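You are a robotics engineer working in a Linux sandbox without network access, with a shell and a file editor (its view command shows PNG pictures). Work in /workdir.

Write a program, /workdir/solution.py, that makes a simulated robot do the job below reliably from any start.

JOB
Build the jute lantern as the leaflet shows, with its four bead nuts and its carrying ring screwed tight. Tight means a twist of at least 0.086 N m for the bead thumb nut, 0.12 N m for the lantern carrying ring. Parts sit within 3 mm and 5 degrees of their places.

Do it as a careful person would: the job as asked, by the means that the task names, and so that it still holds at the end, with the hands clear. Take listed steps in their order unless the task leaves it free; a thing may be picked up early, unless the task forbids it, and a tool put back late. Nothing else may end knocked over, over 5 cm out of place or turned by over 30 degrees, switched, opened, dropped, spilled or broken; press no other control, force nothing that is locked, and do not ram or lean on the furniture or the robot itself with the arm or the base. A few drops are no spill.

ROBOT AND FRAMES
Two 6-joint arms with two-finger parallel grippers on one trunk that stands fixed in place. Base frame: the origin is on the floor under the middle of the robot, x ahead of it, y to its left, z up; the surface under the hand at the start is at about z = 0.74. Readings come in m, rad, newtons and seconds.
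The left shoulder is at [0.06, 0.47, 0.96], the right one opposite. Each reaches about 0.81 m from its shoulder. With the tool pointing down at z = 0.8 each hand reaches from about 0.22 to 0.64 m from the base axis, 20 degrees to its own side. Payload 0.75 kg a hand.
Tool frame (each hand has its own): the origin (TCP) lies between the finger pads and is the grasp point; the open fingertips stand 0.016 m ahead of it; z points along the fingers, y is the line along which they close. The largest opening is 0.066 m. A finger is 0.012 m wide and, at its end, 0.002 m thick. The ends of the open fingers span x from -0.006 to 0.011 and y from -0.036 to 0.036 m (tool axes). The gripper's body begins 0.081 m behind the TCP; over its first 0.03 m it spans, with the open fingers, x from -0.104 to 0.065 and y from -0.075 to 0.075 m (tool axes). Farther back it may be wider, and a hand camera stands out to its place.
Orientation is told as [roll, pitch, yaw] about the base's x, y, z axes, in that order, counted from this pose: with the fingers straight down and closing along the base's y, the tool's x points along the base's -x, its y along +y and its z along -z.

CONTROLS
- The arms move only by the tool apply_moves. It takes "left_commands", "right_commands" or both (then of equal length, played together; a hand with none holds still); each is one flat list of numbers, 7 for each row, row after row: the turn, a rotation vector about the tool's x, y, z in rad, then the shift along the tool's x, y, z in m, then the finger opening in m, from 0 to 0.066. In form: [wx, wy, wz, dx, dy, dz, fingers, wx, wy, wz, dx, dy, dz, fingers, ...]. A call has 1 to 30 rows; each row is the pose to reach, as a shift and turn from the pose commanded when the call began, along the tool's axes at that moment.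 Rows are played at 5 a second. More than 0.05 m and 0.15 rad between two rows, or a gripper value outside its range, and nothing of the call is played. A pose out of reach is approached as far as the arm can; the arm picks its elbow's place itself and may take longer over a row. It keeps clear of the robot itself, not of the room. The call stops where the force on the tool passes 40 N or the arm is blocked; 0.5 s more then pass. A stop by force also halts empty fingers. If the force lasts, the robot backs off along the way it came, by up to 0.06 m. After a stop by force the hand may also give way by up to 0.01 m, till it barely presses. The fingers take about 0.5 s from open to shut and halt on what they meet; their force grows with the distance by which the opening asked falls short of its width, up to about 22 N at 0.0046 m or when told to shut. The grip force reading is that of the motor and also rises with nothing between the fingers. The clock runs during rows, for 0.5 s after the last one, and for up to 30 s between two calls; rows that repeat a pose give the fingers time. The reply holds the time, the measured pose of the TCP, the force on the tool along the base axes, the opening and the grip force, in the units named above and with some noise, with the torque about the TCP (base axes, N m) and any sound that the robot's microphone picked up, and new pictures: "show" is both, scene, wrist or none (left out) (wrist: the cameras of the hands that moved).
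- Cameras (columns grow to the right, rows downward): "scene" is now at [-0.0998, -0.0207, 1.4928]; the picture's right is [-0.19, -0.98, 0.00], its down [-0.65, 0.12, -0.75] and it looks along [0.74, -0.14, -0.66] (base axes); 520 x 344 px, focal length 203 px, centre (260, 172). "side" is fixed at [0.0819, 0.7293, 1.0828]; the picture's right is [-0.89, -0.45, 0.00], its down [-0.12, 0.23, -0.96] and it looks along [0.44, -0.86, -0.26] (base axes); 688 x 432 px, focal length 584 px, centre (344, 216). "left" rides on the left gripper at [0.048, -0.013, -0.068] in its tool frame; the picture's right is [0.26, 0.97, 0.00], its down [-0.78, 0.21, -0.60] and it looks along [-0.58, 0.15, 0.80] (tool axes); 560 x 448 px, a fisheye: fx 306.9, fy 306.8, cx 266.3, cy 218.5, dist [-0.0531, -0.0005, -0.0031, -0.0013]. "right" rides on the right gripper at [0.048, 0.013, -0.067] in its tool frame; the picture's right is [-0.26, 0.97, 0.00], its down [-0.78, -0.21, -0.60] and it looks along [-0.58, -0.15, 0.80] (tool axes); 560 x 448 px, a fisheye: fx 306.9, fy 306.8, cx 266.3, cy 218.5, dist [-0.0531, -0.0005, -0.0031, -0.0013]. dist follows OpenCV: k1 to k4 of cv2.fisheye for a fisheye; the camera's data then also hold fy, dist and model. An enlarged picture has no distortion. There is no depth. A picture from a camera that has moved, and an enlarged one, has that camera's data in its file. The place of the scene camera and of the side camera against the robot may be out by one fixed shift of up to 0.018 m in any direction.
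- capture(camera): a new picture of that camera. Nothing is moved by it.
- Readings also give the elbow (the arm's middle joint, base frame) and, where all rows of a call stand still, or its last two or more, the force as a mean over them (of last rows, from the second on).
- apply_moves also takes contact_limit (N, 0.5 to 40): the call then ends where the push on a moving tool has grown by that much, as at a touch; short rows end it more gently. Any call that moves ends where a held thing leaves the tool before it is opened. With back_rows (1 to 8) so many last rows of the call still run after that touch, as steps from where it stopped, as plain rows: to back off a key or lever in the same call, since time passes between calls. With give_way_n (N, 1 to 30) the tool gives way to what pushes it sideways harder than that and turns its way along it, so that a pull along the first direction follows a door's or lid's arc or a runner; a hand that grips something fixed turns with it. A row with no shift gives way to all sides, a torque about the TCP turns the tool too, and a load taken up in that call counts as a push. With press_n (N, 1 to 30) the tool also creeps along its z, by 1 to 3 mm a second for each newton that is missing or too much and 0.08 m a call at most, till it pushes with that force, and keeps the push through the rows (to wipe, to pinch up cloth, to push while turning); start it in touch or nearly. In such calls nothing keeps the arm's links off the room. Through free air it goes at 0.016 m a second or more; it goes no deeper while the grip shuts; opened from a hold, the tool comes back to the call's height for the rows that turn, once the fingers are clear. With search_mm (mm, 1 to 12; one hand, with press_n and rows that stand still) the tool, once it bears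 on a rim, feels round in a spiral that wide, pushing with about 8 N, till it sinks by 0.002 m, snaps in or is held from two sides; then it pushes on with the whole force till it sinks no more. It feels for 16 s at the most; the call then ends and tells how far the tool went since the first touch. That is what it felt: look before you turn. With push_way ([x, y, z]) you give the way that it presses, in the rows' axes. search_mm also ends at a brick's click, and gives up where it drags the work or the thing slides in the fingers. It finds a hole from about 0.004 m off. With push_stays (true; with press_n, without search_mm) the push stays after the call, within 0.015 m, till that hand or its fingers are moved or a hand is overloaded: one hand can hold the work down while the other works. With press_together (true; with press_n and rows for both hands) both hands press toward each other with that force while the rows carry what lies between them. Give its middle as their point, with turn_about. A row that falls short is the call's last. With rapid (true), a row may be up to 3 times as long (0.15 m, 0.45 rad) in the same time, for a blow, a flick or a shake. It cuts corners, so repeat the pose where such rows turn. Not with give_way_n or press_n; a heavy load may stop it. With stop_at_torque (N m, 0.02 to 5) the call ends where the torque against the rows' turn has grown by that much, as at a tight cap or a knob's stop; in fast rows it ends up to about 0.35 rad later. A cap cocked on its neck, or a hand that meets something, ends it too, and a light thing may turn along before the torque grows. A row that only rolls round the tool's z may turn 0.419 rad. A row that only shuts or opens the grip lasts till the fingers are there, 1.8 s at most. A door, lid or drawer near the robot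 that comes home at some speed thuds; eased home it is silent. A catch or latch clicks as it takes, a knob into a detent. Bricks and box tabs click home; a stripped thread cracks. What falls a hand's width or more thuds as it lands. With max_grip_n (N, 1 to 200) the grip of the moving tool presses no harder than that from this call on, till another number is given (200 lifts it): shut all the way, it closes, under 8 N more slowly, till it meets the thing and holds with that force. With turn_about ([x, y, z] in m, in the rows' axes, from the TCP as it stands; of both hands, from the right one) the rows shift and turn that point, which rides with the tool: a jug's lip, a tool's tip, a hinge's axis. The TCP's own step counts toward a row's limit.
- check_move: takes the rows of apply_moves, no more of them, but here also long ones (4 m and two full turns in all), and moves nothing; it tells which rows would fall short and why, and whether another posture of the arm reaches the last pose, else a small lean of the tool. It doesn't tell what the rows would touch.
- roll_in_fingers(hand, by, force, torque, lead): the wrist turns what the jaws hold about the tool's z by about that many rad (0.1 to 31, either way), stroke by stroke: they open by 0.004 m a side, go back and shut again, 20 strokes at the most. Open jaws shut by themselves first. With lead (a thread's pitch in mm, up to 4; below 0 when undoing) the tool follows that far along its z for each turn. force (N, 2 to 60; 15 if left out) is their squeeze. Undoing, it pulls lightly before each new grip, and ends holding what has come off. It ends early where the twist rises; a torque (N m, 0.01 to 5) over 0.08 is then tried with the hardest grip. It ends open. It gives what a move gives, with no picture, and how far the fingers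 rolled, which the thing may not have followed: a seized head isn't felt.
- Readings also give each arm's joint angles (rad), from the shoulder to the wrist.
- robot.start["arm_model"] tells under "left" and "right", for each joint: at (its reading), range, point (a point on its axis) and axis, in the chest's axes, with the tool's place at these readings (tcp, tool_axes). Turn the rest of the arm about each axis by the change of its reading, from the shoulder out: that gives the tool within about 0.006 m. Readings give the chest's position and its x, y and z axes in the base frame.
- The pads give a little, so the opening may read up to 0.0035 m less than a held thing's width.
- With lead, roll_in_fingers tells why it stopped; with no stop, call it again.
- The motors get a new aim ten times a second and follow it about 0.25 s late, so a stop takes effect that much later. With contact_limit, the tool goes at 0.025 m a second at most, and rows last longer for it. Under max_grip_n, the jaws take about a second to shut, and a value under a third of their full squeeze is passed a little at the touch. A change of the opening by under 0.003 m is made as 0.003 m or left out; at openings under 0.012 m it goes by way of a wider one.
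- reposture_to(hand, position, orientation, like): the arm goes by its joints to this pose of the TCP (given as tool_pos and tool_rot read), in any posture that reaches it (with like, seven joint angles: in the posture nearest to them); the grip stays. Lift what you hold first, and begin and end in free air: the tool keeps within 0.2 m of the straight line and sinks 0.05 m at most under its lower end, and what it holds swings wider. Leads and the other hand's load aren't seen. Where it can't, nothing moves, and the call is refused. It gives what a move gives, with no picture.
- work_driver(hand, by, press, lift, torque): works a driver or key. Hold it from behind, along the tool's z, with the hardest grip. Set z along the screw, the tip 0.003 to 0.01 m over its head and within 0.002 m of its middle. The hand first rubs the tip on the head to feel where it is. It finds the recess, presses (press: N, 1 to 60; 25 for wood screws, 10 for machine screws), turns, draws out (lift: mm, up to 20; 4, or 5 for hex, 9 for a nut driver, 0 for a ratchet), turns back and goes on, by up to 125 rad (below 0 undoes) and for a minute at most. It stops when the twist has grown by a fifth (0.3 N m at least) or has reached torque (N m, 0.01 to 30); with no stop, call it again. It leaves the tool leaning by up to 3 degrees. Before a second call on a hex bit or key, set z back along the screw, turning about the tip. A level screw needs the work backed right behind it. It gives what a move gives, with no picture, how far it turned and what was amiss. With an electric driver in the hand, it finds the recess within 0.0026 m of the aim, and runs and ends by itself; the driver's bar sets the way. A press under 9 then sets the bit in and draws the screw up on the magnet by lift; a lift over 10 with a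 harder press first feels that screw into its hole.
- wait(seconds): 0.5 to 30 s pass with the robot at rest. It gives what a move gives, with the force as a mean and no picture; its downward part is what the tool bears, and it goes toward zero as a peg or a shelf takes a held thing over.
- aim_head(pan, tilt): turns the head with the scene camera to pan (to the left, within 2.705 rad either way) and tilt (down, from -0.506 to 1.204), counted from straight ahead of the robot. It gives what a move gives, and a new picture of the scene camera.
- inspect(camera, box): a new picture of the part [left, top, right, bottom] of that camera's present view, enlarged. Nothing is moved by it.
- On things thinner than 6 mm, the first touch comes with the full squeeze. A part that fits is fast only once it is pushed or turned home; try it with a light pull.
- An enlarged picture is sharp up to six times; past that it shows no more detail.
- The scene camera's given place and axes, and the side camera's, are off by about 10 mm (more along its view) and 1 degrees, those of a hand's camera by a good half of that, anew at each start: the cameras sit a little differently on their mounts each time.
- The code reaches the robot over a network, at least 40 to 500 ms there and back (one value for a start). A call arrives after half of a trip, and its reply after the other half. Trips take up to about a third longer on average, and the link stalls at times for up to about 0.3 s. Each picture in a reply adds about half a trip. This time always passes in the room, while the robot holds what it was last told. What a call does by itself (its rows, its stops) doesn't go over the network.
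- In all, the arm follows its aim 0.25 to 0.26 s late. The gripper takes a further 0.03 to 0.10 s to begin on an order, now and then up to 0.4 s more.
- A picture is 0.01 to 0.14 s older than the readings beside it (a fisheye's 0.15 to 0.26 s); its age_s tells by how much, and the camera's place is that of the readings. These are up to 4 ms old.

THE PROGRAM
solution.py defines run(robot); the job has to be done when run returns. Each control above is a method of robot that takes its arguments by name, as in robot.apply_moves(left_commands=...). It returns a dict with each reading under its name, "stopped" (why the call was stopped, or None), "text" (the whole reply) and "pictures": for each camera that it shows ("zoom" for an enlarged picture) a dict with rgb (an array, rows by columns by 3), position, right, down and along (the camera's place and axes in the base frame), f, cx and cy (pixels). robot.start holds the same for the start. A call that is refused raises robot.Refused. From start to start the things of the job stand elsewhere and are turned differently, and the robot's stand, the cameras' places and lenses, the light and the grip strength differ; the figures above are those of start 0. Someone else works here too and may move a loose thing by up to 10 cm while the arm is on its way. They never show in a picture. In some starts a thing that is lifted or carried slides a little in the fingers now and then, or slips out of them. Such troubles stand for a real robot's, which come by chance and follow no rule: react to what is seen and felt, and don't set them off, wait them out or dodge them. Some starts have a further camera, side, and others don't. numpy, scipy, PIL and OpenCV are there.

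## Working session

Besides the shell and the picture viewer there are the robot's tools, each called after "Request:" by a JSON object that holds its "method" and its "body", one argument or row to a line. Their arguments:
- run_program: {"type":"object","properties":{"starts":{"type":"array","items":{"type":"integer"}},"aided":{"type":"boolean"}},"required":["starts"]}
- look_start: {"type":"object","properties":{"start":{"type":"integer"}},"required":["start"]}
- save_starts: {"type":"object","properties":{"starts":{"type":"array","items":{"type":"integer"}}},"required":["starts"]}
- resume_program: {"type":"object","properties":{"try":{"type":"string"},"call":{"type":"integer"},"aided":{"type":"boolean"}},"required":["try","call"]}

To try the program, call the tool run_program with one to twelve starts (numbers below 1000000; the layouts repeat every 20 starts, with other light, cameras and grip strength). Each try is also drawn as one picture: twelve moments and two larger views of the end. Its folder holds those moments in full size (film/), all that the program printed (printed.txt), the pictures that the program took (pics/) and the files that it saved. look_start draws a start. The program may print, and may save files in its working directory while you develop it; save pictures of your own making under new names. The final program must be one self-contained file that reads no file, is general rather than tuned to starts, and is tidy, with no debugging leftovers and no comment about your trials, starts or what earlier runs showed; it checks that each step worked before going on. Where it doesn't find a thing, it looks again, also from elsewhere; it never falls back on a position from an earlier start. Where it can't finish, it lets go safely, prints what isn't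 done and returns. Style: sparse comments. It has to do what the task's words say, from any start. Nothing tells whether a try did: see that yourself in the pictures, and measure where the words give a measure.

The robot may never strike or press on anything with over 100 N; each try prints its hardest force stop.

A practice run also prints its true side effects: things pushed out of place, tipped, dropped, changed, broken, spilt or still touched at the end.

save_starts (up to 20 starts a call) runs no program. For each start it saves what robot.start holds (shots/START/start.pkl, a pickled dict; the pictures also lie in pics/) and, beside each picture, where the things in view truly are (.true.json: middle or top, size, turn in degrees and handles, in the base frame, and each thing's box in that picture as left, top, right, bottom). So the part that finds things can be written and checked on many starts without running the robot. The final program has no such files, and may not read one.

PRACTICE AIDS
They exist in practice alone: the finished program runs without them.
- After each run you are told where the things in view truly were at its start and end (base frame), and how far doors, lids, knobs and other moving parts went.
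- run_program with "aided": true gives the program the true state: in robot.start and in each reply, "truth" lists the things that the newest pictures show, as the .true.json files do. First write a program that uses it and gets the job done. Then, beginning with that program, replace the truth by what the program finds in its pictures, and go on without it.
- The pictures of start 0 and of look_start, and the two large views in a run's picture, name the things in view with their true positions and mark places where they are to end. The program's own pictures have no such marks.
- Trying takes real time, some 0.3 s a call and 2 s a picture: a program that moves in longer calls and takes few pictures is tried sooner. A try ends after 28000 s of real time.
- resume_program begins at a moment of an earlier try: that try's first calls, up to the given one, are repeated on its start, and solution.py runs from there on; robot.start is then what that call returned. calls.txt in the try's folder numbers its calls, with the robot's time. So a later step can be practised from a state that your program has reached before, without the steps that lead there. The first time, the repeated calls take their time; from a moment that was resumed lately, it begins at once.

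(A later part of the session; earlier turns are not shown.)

```bash
cd /workdir; ls; wc -l src/*.py; ls runs | tail -20
```

```text
dev
pics
runs
shots
solution.py
src
start0
tools
   147 src/a_geom.py
   374 src/b_shapes.py
   261 src/c_vision.py
   237 src/d_arm.py
   200 src/e_cell.py
   146 src/f_survey.py
   140 src/g_grips.py
   305 src/h_hands.py
   239 src/i_find.py
   454 src/j_job.py
  2503 total
024_start149
024_start150
024_start153
024_start155
024_start157
024_start158
024_start159
024_start162
025_start140
025_start141
025_start154
025_start155
025_start157
025_start161
025_start162
025_start167
025_start168
025_start170
025_start172
025_start182
```

```bash
cd /workdir; cat src/g_grips.py; cat dev/extra_cap.py; cat tools/build.py
```

```text
# ---------------------------------------------------------------- grips, and the choice among them

TIP = vec(3.9, 0, 16) * MM


def spins(count):
    return frame(rot_z(np.arange(count) * LAP / count))


class Grips:
    """A table of ways to hold a part: the hand's pose T in the part's frame, the width held, the way out and a cost."""

    def __init__(self, **columns):
        vars(self).update(columns)

    def __getitem__(self, rows):
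        return Grips(**{name: column[rows] for name, column in vars(self).items()})

    def __add__(self, more):
        return Grips(**{name: np.concatenate([column, getattr(more, name)]) for name, column in vars(self).items()})

    def moved(self, by):
        return Grips(**{**vars(self), 'T': by @ self.T})

    def gap(self, share=1.0):
        return np.minimum(self.width + share * self.spare, OPEN)


def grips_on(shape, R, point, past, width, cost, spare=14, upward=False, margin=0):
    """The fingertips go past the point by so many mm, open wider than the part by spare, and leave backward or upward."""
    each = np.ones(len(R))
    tip = (point + R[:, :, 2] * np.reshape(past, (-1, 1))) * MM
    away = np.outer(each, UP) if upward else -R[:, :, 2]
    inside = np.where(away > 0, shape.corners.max(0) - tip, tip - shape.corners.min(0)) + 5 * MM * np.abs(R[:, :, 0])
    back = (inside / np.maximum(np.abs(away), 1e-6)).min(1) + 0.02
    grips = Grips(T=frame(R, tip - R @ TIP), out=(away[:, None] @ R)[:, 0] * back[:, None],
                  width=width * each * MM, spare=spare * each * MM, cost=cost * each)
    hand = hand_spheres(1)
    points = carry(grips.T, hand[:, :3]) + (R[:, :, 1] * grips.gap(0.5)[:, None])[:, None] * hand[:, 4:]
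    return grips[clearance(np.insert(points, 3, hand[:, 3], 2), [Body('part', frame(), shape)], 3 * MM) > margin * MM]


def tilts(limit, step=7):
    return np.arange(-(limit // step), limit // step + 1) * step * DEG


def make_grips(shapes):
    grips = {}

    def add(name, *row, **options):
        more = grips_on(shapes[name.split()[-1]], *row, **options)
        grips[name] = grips[name] + more if name in grips else more

    tilt, lean, shallow = grid(tilts(70, 5), tilts(10, 5), [0, 1])
    add('socket', pointing(0, tilt, lean), np.outer(8 + shallow * (4 + 2.5 * (np.abs(tilt) > 0.9)), UP), 2, 50,
        0.4 * tilt ** 2 + 12 * lean ** 2 + 0.4 * shallow, spare=12)
    tilt, way = grid(np.union1d(tilts(22, 1), tilts(60, 6)), [-1, 1])
    add('socket', pointing(0, tilt), np.outer(way, [0, 23, 0]) + [0, 0, 12], 2, 6, 1.5 + 0.4 * tilt ** 2, spare=9, upward=True)
    tilt, lean, height = grid(tilts(84, 6), tilts(10, 5), [22, 33])
    add('candle', pointing(0, tilt, lean), np.outer(height, UP), 1, 38, 0.4 * tilt ** 2 + 12 * lean ** 2 + 0.3 * (height > 30), spare=12)
    tilt = tilts(144, 12)[np.abs(tilts(144, 12)) > 1.6]
    add('candle', pointing(0, tilt), (0, 0, 22), 1, 38, 0.5, spare=12)
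    heading, tilt, height, past = grid(np.arange(8) * 45 * DEG, tilts(77), [40, 55, 70, 85, 95], [8, 3])
    corner = np.abs(np.sin(2 * heading))
    add('post', pointing(heading, tilt), np.outer(height, UP), past, 20 + 8.3 * corner,
        0.4 * tilt ** 2 + 1.5 * corner + ((height - 75) / 60) ** 2 + 0.4 * (past < 8))
    tilt, along, height = grid(tilts(84), [-30, -18, 0, 18, 30], [78, 90])
    add('panel', pointing(np.pi / 2, tilt), np.c_[0 * along, along, height], 5, 5, 0.4 * tilt ** 2 + (along / 45) ** 2, spare=11)
    tilt, way, height = grid(vec(49, 63, 77, 91) * DEG, [-1, 1], [45, 62])
    add('panel', pointing(np.pi / 2, way * tilt), np.c_[0 * way, -30 * way, height], 5, 5, 0.6 + 0.4 * tilt ** 2, spare=11)
    tilt, way, along, past = grid(tilts(63), [-1, 1], [-14, 0, 14], [6.5, 1])
    add('plate', pointing(0, tilt), np.c_[along, way * 46.75, 0 * way + 3], past, 30.3,
        0.4 * tilt ** 2 + (along / 20) ** 2 + 1.0 * (past < 2), upward=True, margin=2 * (past > 2))
    heading, tilt, past = grid(np.arange(0, 90, 10) * DEG, tilts(70), [4, 2])
    add('roof', pointing(heading, tilt), (0, 0, 62), past, 2 * DIM['knob'], 0.4 * tilt ** 2 + 0.4 * (past < 3), margin=2 * (past > 3))
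    tilt = tilts(77)
    add('nut', pointing(0, tilt), (0, 0, 0), 3.5, 20.5, 0.4 * tilt ** 2)
    add('nut', pointing(0, tilt), (0, 0, 0), 1.0, 20.5, 1 + 0.4 * tilt ** 2, spare=9)
    loop = 2 * (DIM['ring'] + DIM['ring_t'])
    length = DIM['ring_z'] + loop / 2
    tilt, skew = grid(tilts(154), tilts(44, 22))
    add('ring', rot_y(skew) @ pointing(np.pi / 2, tilt), (0, 0, DIM['ring_z']), 2.5, loop, 0.2 * tilt ** 2 + 1.5 * np.abs(skew))
    tilt, heading = grid(tilts(147)[np.abs(tilts(147)) > 1.1], np.pi / 2 + tilts(20, 10))
    add('ring', pointing(heading, tilt), (0, 0, 6.5), 3, 2 * DIM['hub'], 0.3 + 0.2 * tilt ** 2 + np.abs(np.cos(heading)))
    add('ring', rot_y(np.pi / 2) @ pointing(np.pi / 2, tilts(154)), (0, 0, length / 2), 2.5, length, 1.5)
    tilt = tilts(70, 10)
    add('turn nut', pointing(0, tilt), (0, 0, 0.5), 3.5, 20.5, 0.5 * tilt ** 2, spare=9)
    add('turn ring', pointing(np.pi / 2, tilt), (0, 0, DIM['ring_z']), 4, loop, 0.5 * tilt ** 2, spare=18)
    return grips


# The turns that leave a part as it is; some may also be taken up the other way round.
TURNS = dict(socket=spins(60), candle=spins(48), post=spins(1), panel=spins(2), plate=spins(4), roof=spins(4), nut=spins(24),
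             ring=spins(2))
FLIPS = dict(post=frame(turn(np.pi * unit(vec(1, 1, 0))), UP * DIM['post_h'] * MM), nut=frame(rot_x(np.pi)))


class Stage:
    """The cost of each grip on a part at each of its poses, for one arm; room for the hand is checked on demand."""

    def __init__(self, arm, grips, poses, rise, things, spare=1.0, lax=False):
        self.arm, self.grips, self.poses, self.things, self.gap = arm, grips, poses, things, grips.gap(spare)
        self.least = -(4 if lax else 2) * MM
        T = poses[:, None] @ grips.T
        back = (T[..., :3, :3] @ grips.out[..., None])[..., 0]
        self.q = np.stack([arm.solve(shifted(T, step)) for step in (0, back, back / 2, UP * rise, UP * rise / 3)])
        free = np.maximum(leeway(self.q).min(0), -1)
        fine = (free > -0.025 * lax) & (np.abs(self.q - self.q[0]).max((0, 3)) < 1.2)
        self.cost = np.where(fine, 0.5 * np.exp(-free / 0.12) + 0.03 * self.q[0, ..., 3] ** 2, np.inf)
        self.checked = ~fine

    def check(self, bound, count):
        """Checks the entries with the lowest bound on the whole plan's cost."""
        bound = np.where(self.checked, np.inf, bound)
        k, j = np.unravel_index(np.argsort(bound, axis=None)[:min(np.isfinite(bound).sum(), count)], bound.shape)
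        room = np.full(len(k), 0.012)
        for n, q in enumerate(self.q):
            live = room > self.least
            if live.any():
                gap = self.gap[j[live]] if n < 3 else self.grips.width[j[live]]
                room[live] = np.minimum(room[live], clearance(self.arm.hull(q[k[live], j[live]], gap), self.things, 0.012))
        self.cost[k, j] += np.where(room > self.least, 3 * np.exp(-np.maximum(room, self.least) / (2 * MM)), np.inf)
        self.checked[k, j] = True


def cheapest(*stages, limit=np.inf):
    """The cheapest grip that serves all the stages: its cost, its row and the part's pose at each stage."""
    for n in range(200):
        lows = [stage.cost.min(0) for stage in stages]
        total = stages[0].grips.cost + sum(lows)
        j = int(total.argmin())
        picks = [int(stage.cost[:, j].argmin()) for stage in stages]
        if not total[j] < limit:
            break
        if all(stage.checked[k, j] for stage, k in zip(stages, picks)):
            return total[j], j, [stage.poses[k] for stage, k in zip(stages, picks)]
        for stage, low in zip(stages, lows):
            stage.check(stage.cost + total - np.where(np.isfinite(low), low, 0), 100 + 20 * n)
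    return np.inf, None, None
_play=Arm.play
STEP0=[0]
def play(self,*a,**k):
    if STATE['t']>5000 or STATE['t']-STEP0[0]>1100: raise RuntimeError('time')
    return _play(self,*a,**k)
Arm.play=play
_fit2=Builder.fit_in
def fit2(self,place):
    STEP0[0]=STATE['t']; _fit2(self,place)
Builder.fit_in=fit2
"""Concatenates src/*.py into one clean file: python3 tools/build.py OUT"""
import ast,glob,sys
text=''.join(open(f).read() for f in sorted(glob.glob('/workdir/src/*.py')))
drop=set()
for node in ast.walk(ast.parse(text)):
    if isinstance(node,ast.Expr) and isinstance(node.value,ast.Call) and getattr(node.value.func,'id','')=='note': drop|=set(range(node.lineno,node.end_lineno+1))
out=''.join(l for n,l in enumerate(text.splitlines(True),1) if n not in drop)
out=out.replace('\n\n# ----','\n\n\n# ----').replace('\n\n\n\n# ----','\n\n\n# ----')
compile(out,'solution.py','exec'); open(sys.argv[1],'w').write(out); print(out.count('\n'),'lines')
```

```bash
cd /workdir; (OPENBLAS_NUM_THREADS=1 python3 dev/mock.py 1 17 > /tmp/m1.txt 2>&1 &) ; (OPENBLAS_NUM_THREADS=1 python3 dev/mock.py 15 > /tmp/m2.txt 2>&1 &) ; cat src/j_job.py
```

```text
# ---------------------------------------------------------------- the job

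RELAY = 1.2
STANDS = dict(post=yawed(EYE, 360, 45), ring=yawed(RING_LYING, 360, 45), candle=[EYE] + yawed(ON_SIDE, 360, 45))
# Pitch and depth of the thread, the turns before the twist is felt for, the squeeze to turn with,
# the rise in twist that shows the part tight, and the step between readings of the twist.
THREADS = dict(nut=(0.75 * MM, 5.0 * MM, 6.1, 20, 0.12, 0.2), ring=(1.0 * MM, 6.0 * MM, 5.75, 18, 0.16, 0.17))


class Planner(Finder):
    """Each plan is a cost and the first thing to do."""

    def stage(self, arm, part, grips, poses, rise, spare=1.0, more=()):
        return Stage(arm, grips, poses, rise, self.obstacles(arm, [part], False) + list(more), spare, len(grips.T) == 1)

    def sources(self, part):
        """For each arm that may begin: its grips, and the stage of picking up unless it holds the part already."""
        arm, grips, poses = self.holder(part), self.grips[part.name], part.T @ TURNS[part.name]
        if arm:
            grips = arm.hold[None]
            grips.T = inv(arm.grip)[None]
            return {arm: (grips, [])}
        if part.name in FLIPS and lean_of(part.T) > 0.5:
            poses = np.r_[poses, part.T @ FLIPS[part.name] @ TURNS[part.name]]
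        return {arm: (grips, [self.stage(arm, part, grips, poses, LIFT)]) for arm in self.arms}

    def begin(self, arm, part, grip, poses, then):
        return then if arm.held is part else partial(self.pick, arm, part, grip, poses[0], LIFT)

    def at_place(self, arm, part, grips, place):
        """A socket or candle that has sagged in the hand may go in leaning a little."""
        leans = np.r_[[0 * UP], circle(6) * 2.5 * DEG, circle(8) * 5 * DEG][:None if len(grips.T) == 1 and part.name in ROUND else 1]
        drops, i, k = grid(place.drops, range(len(leans)), range(len(place.turns)))
        poses = shifted(place.T @ frame(turn(leans[i])) @ place.turns[k], np.outer(drops, UP))
        stage = self.stage(arm, part, grips, poses, place.mouths[0] + 0.014 - drops[:, None, None], 0.5)
        lean = norm(leans[i], axis=1)
        stage.cost += np.where(lean * part.shape.width < drops + place.slack, 1.0 * (drops > 0) + 40 * drops + 16 * lean, np.inf)[:, None]
        return stage

    def last_leg(self, arm, part, place):
        """Where the part is to go after a change of grip; a lying candle has to be stood up first."""
        grips = self.grips[part.name]
        if part.name != 'candle' or lean_of(part.T) < 0.5:
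            return self.at_place(arm, part, grips, place)
        stage = self.stage(arm, part, grips, at(*self.free_spots(part)[0]) @ TURNS[part.name], LIFT)
        stage.cost += RELAY
        return stage

    def plan(self, parts, place, straight=True):
        """The cheapest way for one of the parts to its place: straight, by way of the mat, or from hand to hand."""
        best, sources = (np.inf, None, None), {part: self.sources(part) for part in parts}
        for part in parts if straight else []:
            for arm, (grips, picks) in sources[part].items():
                cost, j, poses = cheapest(*picks, self.at_place(arm, part, grips, place), limit=best[0])
                if poses:
                    best = cost, part, self.begin(arm, part, grips[j], poses, partial(self.insert, arm, place, poses[-1]))
        for part in parts:
            puts = {arm: self.last_leg(arm, part, place) for arm in self.arms}
            least = min(cheapest(*picks)[0] if picks else 0 for _, picks in sources[part].values())
            least += RELAY + min(cheapest(stage, limit=best[0] - RELAY - least)[0] for stage in puts.values())
            for ways in [self.handovers] * (part.name in ('panel', 'plate')) + [self.stopovers]:
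                if least < best[0]:
                    best = min([best, *ways(part, sources[part], puts, best[0])], key=first)
        note('PLAN', place.kind, best[0], best[2] and best[2].func.__name__, best[2] and [a.name for a in best[2].args if isinstance(a, Arm)][0])
        return best

    def free_spots(self, part):
        """Spots on the mat with room for the part, those first that both hands reach well and that were seen bare."""
        points = np.c_[tuple(grid(np.arange(-0.16, 0.11, 0.03), np.arange(-0.27, 0.28, 0.03), [0]))]
        size = 0.03 if part.name == 'ring' else part.shape.width
        things = [thing for thing in self.landmarks[1:] + self.parts if thing is not part] + [self.leaflet]
        room = clearance(np.c_[points + 0.008 * UP, np.full(len(points), size)][:, None], things, 0.06)
        far = np.max([norm(points - arm.frames(HOME)[0][:3, 3], axis=1) for arm in self.arms], 0)
        around = (points[:, None] + np.r_[circle(6), [UP * 0]] * size).reshape(-1, 3)
        bare = np.any([survey.bare(around, []) for survey in self.overviews], 0).reshape(len(points), -1).all(1)
        fixtures = self.bench.shape.corners[self.bench.shape.corners[:, 2] > 0]
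        fits = (room > max(0.02, 0.6 * size)) & (points[:, 0] - size > DIM['mat_x0'] * MM) & (norm(points - part.p, axis=1) > 1.2 * size)
        fits &= norm((points[:, None] - fixtures)[..., :2], axis=2).min(1) > 0.8 * size
        return points[fits][np.argsort((far - 2 * room - bare)[fits])]

    def stands(self, part):
        """Poses in which the part can be left, each with the way to leave it there."""
        if part.name not in ('panel', 'plate'):
            turns = STANDS.get(part.name, [EYE])[:1 if part.name == 'candle' and lean_of(part.T) < 0.5 else None]
            for point, R in itertools.product(self.free_spots(part)[:8 if len(turns) == 1 else 4], turns):
                yield resting(part.shape, R, point), self.set_down
        elif self.holder(part):
            for point in HOLDERS[part.name]:
                slot = Place(part.name, self.bench, point, [14])
                if not any(slot.has_entered(other) for other in self.loose(part.name)):
                    yield slot.T, partial(self.slot_in, slot) if part.name == 'panel' else self.set_down

    def stopovers(self, part, sources, puts, limit):
        for T, leave in self.stands(part):
            poses = T @ TURNS[part.name]
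            rest = RELAY + min(cheapest(self.stage(arm, part, put.grips, poses, LIFT), put, limit=limit - RELAY)[0]
                               for arm, put in puts.items())
            for arm, (grips, picks) in sources.items() if rest < limit else []:
                cost, j, found = cheapest(*picks, self.stage(arm, part, grips, poses, LIFT), limit=limit - rest)
                if found:
                    limit = cost + rest - 0.05
                    yield cost + rest, part, self.begin(arm, part, grips[j], found, partial(leave, arm, found[-1]))

    def handovers(self, part, sources, puts, limit):
        for giver, (grips, picks) in sources.items():
            taker = self.other(giver)
            for ahead, yaw in itertools.product((0.3, 0.37), vec(0, 25, -25, 50, -50) * DEG):
                poses = at(*carry(self.trunk.T, vec(ahead, 0, 0))[:2], 0.2, yaw) @ TURNS[part.name]
                take = self.stage(taker, part, puts[taker].grips, poses, 0)
                for _ in range(8):
                    rest, k, taken = cheapest(take, puts[taker], limit=limit - RELAY)
                    if not taken:
                        break
                    grip = take.grips[k]
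                    T = taken[0] @ grip.T
                    hands = [body for step in (0, T[:3, :3] @ grip.out) for body in taker.bodies(taker.solve(shifted(T, step)), grip.gap())]
                    cost, j, found = cheapest(*picks, self.stage(giver, part, grips, poses, 0, more=hands), limit=limit - RELAY - rest)
                    if found:
                        limit = cost + rest + RELAY - 0.05
                        then = partial(self.hand_over, giver, found[-1], grip, inv(found[-1]) @ taken[0])
                        yield cost + rest + RELAY, part, self.begin(giver, part, grips[j], found, then)
                        break
                    take.cost[norm((poses[:, None] @ take.grips.T - T)[..., :3, 3], axis=-1) < 0.008] = np.inf


class Builder(Planner):
    def __init__(self, robot):
        super().__init__(robot)
        self.done, self.mishaps = [], (Trouble, robot.Refused, ValueError, IndexError)

    def places(self):
        """The leaflet's steps in their order."""
        base, rod = self.base, DIM['rod']
        yield Place('socket', base, (0, 0, 12), [6], drops=[3])
        yield Place('candle', base, (0, 0, 15.5), [14.5], drops=[8])
        for k in (0, 3, 1, 2):
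            yield Place('post', base, (*np.multiply(CORNERS[k], rod), 12), [129, 108, 6], np.pi + k * np.pi / 2)
        for i, j in ((1, 0), (-1, 0), (0, 1), (0, -1)):
            posts = [part for part in self.built if part.name == 'post' and part.p @ (i, j, 0) > 0]
            label = 'lattice' if j else 'rosette'
            yield Place('panel', base, (i * rod, j * rod, 18), [100], abs(j) * np.pi / 2, label, posts, drops=[10, 20, 30, 40])
        yield Place('plate', base, (0, 0, 118), [23])
        plate = self.built[-1]
        for k in (0, 3, 1, 2):
            yield Place('nut', base, (*np.multiply(CORNERS[k], rod), 139), [9.5], slack=1.5)
        yield Place('roof', plate, (0, 0, 1), [7], guides=[plate])
        roof = self.built[-1]
        yield Place('ring', roof, (0, 0, DIM['knob_z'] + 6.4), [3.6], guides=[roof], slack=1.0)

    def candidates(self, place):
        return [part for part in self.loose(place.kind) if part.label == place.label]

    def choose(self, place):
        """Looks the bench over and returns the part that is best taken next."""
        self.scan()
        if not self.candidates(place):
            self.hunt(lambda: self.candidates(place))
        parts = self.candidates(place)
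        if not parts:
            for roof in self.loose('roof') if place.kind in ('socket', 'nut') else []:
                self.set_aside(roof)
            raise Trouble(f'no {place.kind} is in sight')
        part = parts[0] if len(parts) == 1 else self.plan(parts, place)[1] or parts[0]
        return part if part.name in HOLDERS and part.shown else self.examine(part)

    def fetch(self, part, place, regrip):
        """Gets the part into its place, and returns the arm that holds it there."""
        for _ in range(7):
            action = self.plan([part], place, not regrip)[2] or regrip and self.plan([part], place)[2] or self.room_for(part)
            if not action:
                break
            action()
            if action.func == self.insert:
                return action.args[0]
            regrip = False
        raise Trouble(f'no hand can bring the {part.name} to its place')

    def room_for(self, part):
        """What to do where no way to its place is open: lay the part down, or move away the one that hems it in."""
        def gap(other):
            return norm(other.p - part.p) - other.shape.width

        others = [other for other in self.loose() if other is not part and other.name not in ('panel', 'plate') and gap(other) < 0.07]
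        mover = part if self.holder(part) else min(others, key=gap, default=None)
        return mover and partial(self.set_aside, mover)

    def set_aside(self, part):
        """Leaves the part on a stand or, failing that, on the mat in a posture that the hand can give it."""
        postures = [part.T[:3, :3]] + yawed(ON_SIDE, 360, 45) * (part.name in ('nut', 'post'))
        spots = [(resting(part.shape, R, point), self.set_down) for R in postures for point in self.free_spots(part)[:24:2]]
        sources = self.sources(part)
        for (T, leave), (arm, (grips, picks)) in itertools.product([*self.stands(part), *spots], sources.items()):
            _, j, poses = cheapest(*picks, self.stage(arm, part, grips, T @ TURNS[part.name], LIFT))
            if poses:
                if picks:
                    self.pick(arm, part, grips[j], poses[0], LIFT)
                return leave(arm, poses[-1])
        raise Trouble(f'the {part.name} cannot be set aside')

    def reseat(self, part, place):
        """Takes hold again of a part that has stuck on its way in, and brings it home."""
        (_, j, poses), arm = min([(cheapest(*picks), arm) for arm, (_, picks) in self.sources(part).items()], key=lambda way: way[0][0])
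        if not poses:
            raise Trouble(f'no hand can reach the stuck {part.name}')
        self.pick(arm, part, self.grips[part.name][j], poses[0], 0)
        self.insert(arm, place, place.T @ place.turn_of(part))
        return arm

    def sits(self, part, place, eyes):
        """Measures a part that has been let go in its place, or above it to slide home."""
        (middle, radius), fall = self.spot(part), max(place.miss(part)[1], 0)
        if place.rise(part) > 2.5 * MM:
            self.look(eyes, spots=[(middle - UP * fall / 2, radius + fall / 2)])
            part.cov = spread(1, 1.5, 1, 1.2)
            place.confine(part)
            poses = shifted(part.T, np.outer(np.arange(-fall, 2 * MM, 3 * MM), UP))
            self.likeliest(part, [*poses, place.T @ at(0, 0, 0, place.yaw(part))], part.cov)
        for wide in (1, 9):
            part.cov = wide * spread(1, 1.5, 1, 2)
            place.confine(part)
            (share, _), = self.look(eyes, [part], [self.spot(part)])
            if share > 0.45:
                break
        aside, height, lean = place.miss(part)
        note('PLACED', part.name, share, aside / MM, height / MM, lean / DEG)
        if share < 0.25:
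            self.forget(part)
            raise Trouble(f'the {part.name} has left its place')
        return aside < 3 * MM and place.rise(part) < place.slack + MM and lean < 5 * DEG

    def put(self, place, attempt):
        for arm in self.arms:
            if arm.held and (arm.held.name != place.kind or place.kind == 'post' and not arm.held.shown):
                self.set_aside(arm.held)
        part = next((part for part in self.parts if part not in self.built and part.name == place.kind
                     and (self.holder(part) or place.has_entered(part))), None) or self.choose(place)
        stuck = bool(place.has_entered(part) and not self.holder(part))
        if not (stuck and self.sits(part, place, self.hover(*self.spot(part), [part]))):
            arm = self.reseat(part, place) if stuck else self.fetch(part, place, attempt % 2 == 0 and bool(self.holder(part)))
            self.jostled()
            self.let_go(arm)
            if not self.sits(part, place, [arm, self.other(arm), self.head]):
                raise Trouble(f'the {part.name} does not sit in its place')
        if place.kind not in THREADS:
            place.settle(part)
        self.built.append(part)

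    def roof_sits(self):
        """Judges by the last views, for a stroke can lift the roof out and drag it round, or spin the ring back."""
        seat, (roof, ring) = self.done[-1], self.built[-2:]
        was, height = roof.T, (inv(roof.T) @ ring.T)[2, 3]
        lifted = seat.T @ seat.turn_of(roof) @ frame(rot_z(vec(0, -15, 15, -30, 30, -45) * DEG), 6 * MM * UP)
        if self.likeliest(roof, [was, *lifted], spread(3, 5, 3, 3), 0.68) < 0.45:
            roof.T = was
        sits = seat.rise(roof) < 2.5 * MM
        if sits:
            seat.settle(roof)
        yaws = yaw_of(inv(roof.T) @ ring.T) + np.arange(0, 180, 30) * DEG
        self.likeliest(ring, roof.T @ frame(rot_z(yaws), height * UP), spread(0.3, 10, 0.4, 0.8), 0.66)
        return sits

    def right_roof(self):
        """Looks at the roof and, while it is out, takes it by its ring and sets it back into the plate."""
        seat, (roof, ring), grips = self.done[-1], self.built[-2:], self.grips['turn ring']
        for _ in range(5):
            self.look(self.hover(*self.spot(ring), [ring]), [roof, ring], [(0.09 * UP, 0.13), self.spot(ring)])
            if self.roof_sits():
                return
            move = seat.T @ seat.turn_of(roof) @ inv(roof.T)
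            ways = [(*cheapest(*(self.stage(arm, ring, grips, pose[None], 0) for pose in (T, move @ T))), arm)
                    for arm in self.arms for T in ring.T @ spins(4)]
            _, j, poses, arm = min(ways, key=first)
            if not poses:
                break
            self.park(self.other(arm))
            self.reach(arm, ring, grips[j].moved(inv(ring.T) @ poses[0]))
            arm.set_gap(0, max_grip_n=18)
            goal = move @ arm.hand()
            note('RIGHTING', arm.name, twist_between(roof.T, move @ roof.T) / U, state(self, arm))
            for height in (seat.miss(roof)[1] + MM, -3 * MM):
                arm.slide(shifted(goal, UP * height), 0.003, free=False, rest=3)
            roof.T, ring.T = move @ roof.T, move @ ring.T
            self.let_go(arm)
        raise Trouble('the roof does not go back into the plate')

    def screw(self, place, attempt):
        """Turns the last part home stroke by stroke; judges by its height, the twist that it takes and, for the ring, its standstill."""
        part, ring = self.built[-1], place.kind == 'ring'
        pitch, depth, free_turns, squeeze, torque, step = THREADS[part.name]
        if ring and attempt > 1:
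            self.right_roof()
        height = place.miss(part)[1]
        _, arm, grip, high, low = min([self.arc(arm, part, place.T @ at(0, 0, height)) for arm in self.arms], key=first)
        if not grip:
            raise Trouble(f'no hand can turn the {part.name}')
        note('ARC', part.name, arm.name, np.arccos(-grip.T[2, 2]) / DEG, high / DEG, low / DEG)
        rapid = bool(-grip.T[2, 2] > np.cos(15 * DEG))

        def poses(headings, drops=0.0):
            return place.T @ frame(rot_z(headings), np.multiply.outer(height - drops, UP)) @ grip.T

        def start():
            """A nut can be held at any heading, the ring along or across its loop."""
            askew = np.clip(np.pi / 2 + step - (high - low), 0.03, 0.3)
            lag = (high + askew - place.yaw(part)) % (np.pi / 2) - askew
            return high - max(lag, 0) * ring

        def sweep(begin, end, drop=0.0):
            pace = 15.6 if rapid else 3.3 if ring and drop else 7.8
            shares = np.linspace(0, 1, int(abs(end - begin) / (pace * DEG)) + 2)[1:]
            return arm.solve(poses(begin + shares * (end - begin), shares * drop))

        def wind_back(now):
            if abs(start() - now) > 0.1:
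                arm.play(sweep(now, start()), rest=2, rapid=rapid)
            return start()

        self.park(self.other(arm))
        part.T = place.T @ at(0, 0, height, place.yaw(part))
        heading = start()
        self.reach(arm, part, grip.moved(at(0, 0, 0, heading - place.yaw(part))))
        looked, overrun, felt, idle = place.turned, 0.0, 0, [0.03]
        for _ in range(15 + 20 * ring + int(9 * LAP / (high - low))):
            headings = np.linspace(high, low, 60)
            headings = headings[leeway(arm.solve(poses(headings))) > -0.02]
            high, low = headings[[0, -1]] if len(headings) > 30 else (high, low)
            begin = heading = wind_back(heading)
            self.adjust(arm, poses(heading), carry(place.T, height * UP), 0.7 * MM, 3)
            arm.set_gap(0, max_grip_n=squeeze + 12 * overrun)
            note('shut', state(self, arm))
            if arm.opening < 2.5 * MM:
                raise Trouble(f'the grip missed the {part.name}')
            tight, near, width, yaw = False, False, arm.opening, place.yaw(part)
            while heading > low + 1e-3 and not (tight or ring and near):
                end = max(heading - max(LAP * (free_turns - place.turned), step), low)
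                try:
                    arm.play(sweep(heading, end, pitch * (heading - end) / LAP + 0.5 * MM), free=False, rapid=rapid, stop_at_torque=1.4 * torque)
                except Stopped:
                    tight, end = True, heading + wrap(yaw_of(inv(place.T) @ arm.hand() @ inv(grip.T)) - heading + 2) - 2
                height = max(height - pitch * (heading - end) / LAP, -depth)
                place.turned += max(heading - end, 0.1) / LAP
                heading, twist = end, -arm.moment @ arm.hand()[:3, 2] / max(-grip.T[2, 2], 0.7)
                note('   turn', heading / DEG, 'twist', -twist, tight, state(self, arm), 'lag', (arm.command - arm.q) * 1e3)
                near = place.turned > free_turns - 0.01
                tight |= abs(arm.opening - width) > 2 * MM or near and twist - np.median(idle) > torque
                idle += [twist] * (not near)
            overrun += min((begin - heading) / LAP, max(place.turned - 6.1, 0)) * (height + depth < 1.3 * MM)
            stroke = begin - heading
            part.T = place.T @ at(0, 0, height, yaw - stroke)
            arm.play([arm.q, arm.q], free=False, gap=vec(0, grip.gap()))
            heading = wind_back(heading)
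            if near or tight or ring or place.turned > looked + 0.7:
                part.cov, looked = spread(0.3, 18 if tight else 6, 0.4, 0.8), place.turned
                self.jostled()
                self.look([arm, self.head], [part], [self.spot(part)], starts=48 if tight else 12)
                if ring and not self.roof_sits():
                    raise Trouble('the roof has lifted')
                height = place.miss(part)[1]
            home = near and height + depth < 1.3 * MM
            stalled = ring and stroke > 0.8 * step and abs(wrap(place.yaw(part) - yaw)) < 0.4 * step
            felt = felt + 1 if (tight or stalled) and home else max(felt - 1, 0)
            note('STROKE', 'turns', place.turned, 'height', (height + depth) / MM, 'tight', tight, 'felt', felt, 'over', overrun,
                 'stroke', stroke / DEG, 'followed', wrap(yaw - place.yaw(part)) / DEG)
            if home and (felt >= (2 if stalled else 6 if ring else 3) or overrun > 1.4):
                return self.let_go(arm)
        raise Trouble(f'the {part.name} does not screw home')

    def recover(self, place):
        """Brings both hands into the clear after a mishap."""
        for arm in self.arms:
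            if arm.held and not self.has_load(arm):
                self.forget(arm.held)
                arm.held = None
            if arm.held:
                aside, height, _ = place.miss(arm.held)
                rise = place.mouths[0] + 0.014 - height if aside < 0.04 else LIFT - arm.held.p[2]
                if rise > 0:
                    arm.slide(shifted(arm.hand(), UP * rise), 0.004, rest=2, partly=True)
            elif arm.hold:
                self.let_go(arm)
        self.find_base()

    def persist(self, step, place):
        for attempt in range(1, 11):
            try:
                return step(place, attempt)
            except self.mishaps as trouble:
                note('TROUBLE', repr(trouble))
                last = trouble
            try:
                self.recover(place)
            except self.mishaps as trouble:
                print(f'No clean way out: {trouble}.')
        raise last

    def prepare(self):
        for arm in self.arms:
            arm.sync(HOME)
        self.find_kit()
        self.find_leaflet(self.overview())
        self.scan()
        for arm in self.arms:
            self.tune(arm)
            self.park(arm)

    def fit_in(self, place):
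        self.persist(self.put, place)
        if place.kind in THREADS:
            self.persist(self.screw, place)
        self.done.append(place)

    def check_lantern(self):
        """Looks at the finished lantern with the hands away."""
        for arm in self.arms:
            self.park(arm)
        self.find_base()
        for place, part in zip(self.done[-2:], self.built[-2:]):
            part.cov = spread(1.5, 2, 1.5, 1.5)
            (share, _), = self.look([self.head], [part], [self.spot(part)])
            aside, height, lean = place.miss(part)
            note('FINAL', part.name, share, aside / MM, height / MM, lean / DEG)
            if share < 0.25 or aside > 3 * MM or height > 3 * MM or lean > 5 * DEG:
                raise Trouble(f'the {part.name} has left its place')

    def withdraw(self):
        for arm in self.arms:
            with suppress(*self.mishaps):
                if arm.held:
                    self.set_aside(arm.held)
            try:
                if arm.held:
                    steps = np.outer(np.arange(0, 0.3, 0.002), -UP)
                    hull = arm.hull(arm.solve(shifted(arm.hand(), steps)), arm.opening, arm.load())
                    arm.slide(shifted(arm.hand(), steps[np.argmax(clearance(hull, self.obstacles(arm), 0.01) < 0)]), 0.005, rest=2)
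                if arm.hold:
                    self.let_go(arm)
                self.park(arm)
            except self.mishaps as trouble:
                print(f'The {arm.name} arm stays where it is: {trouble}.')


def run(robot):
    builder = Builder(robot)
    try:
        builder.prepare()
        for place in builder.places():
            builder.fit_in(place)
        builder.check_lantern()
        print('The lantern is built.')
    except builder.mishaps as trouble:
        left = {kind: count - sum(place.kind == kind for place in builder.done) for kind, count in KIT.items()}
        print(f'Not done: {trouble}. Still to fit:', ', '.join(f'{n} x {kind}' for kind, n in left.items() if n) or 'nothing')
        builder.withdraw()
```

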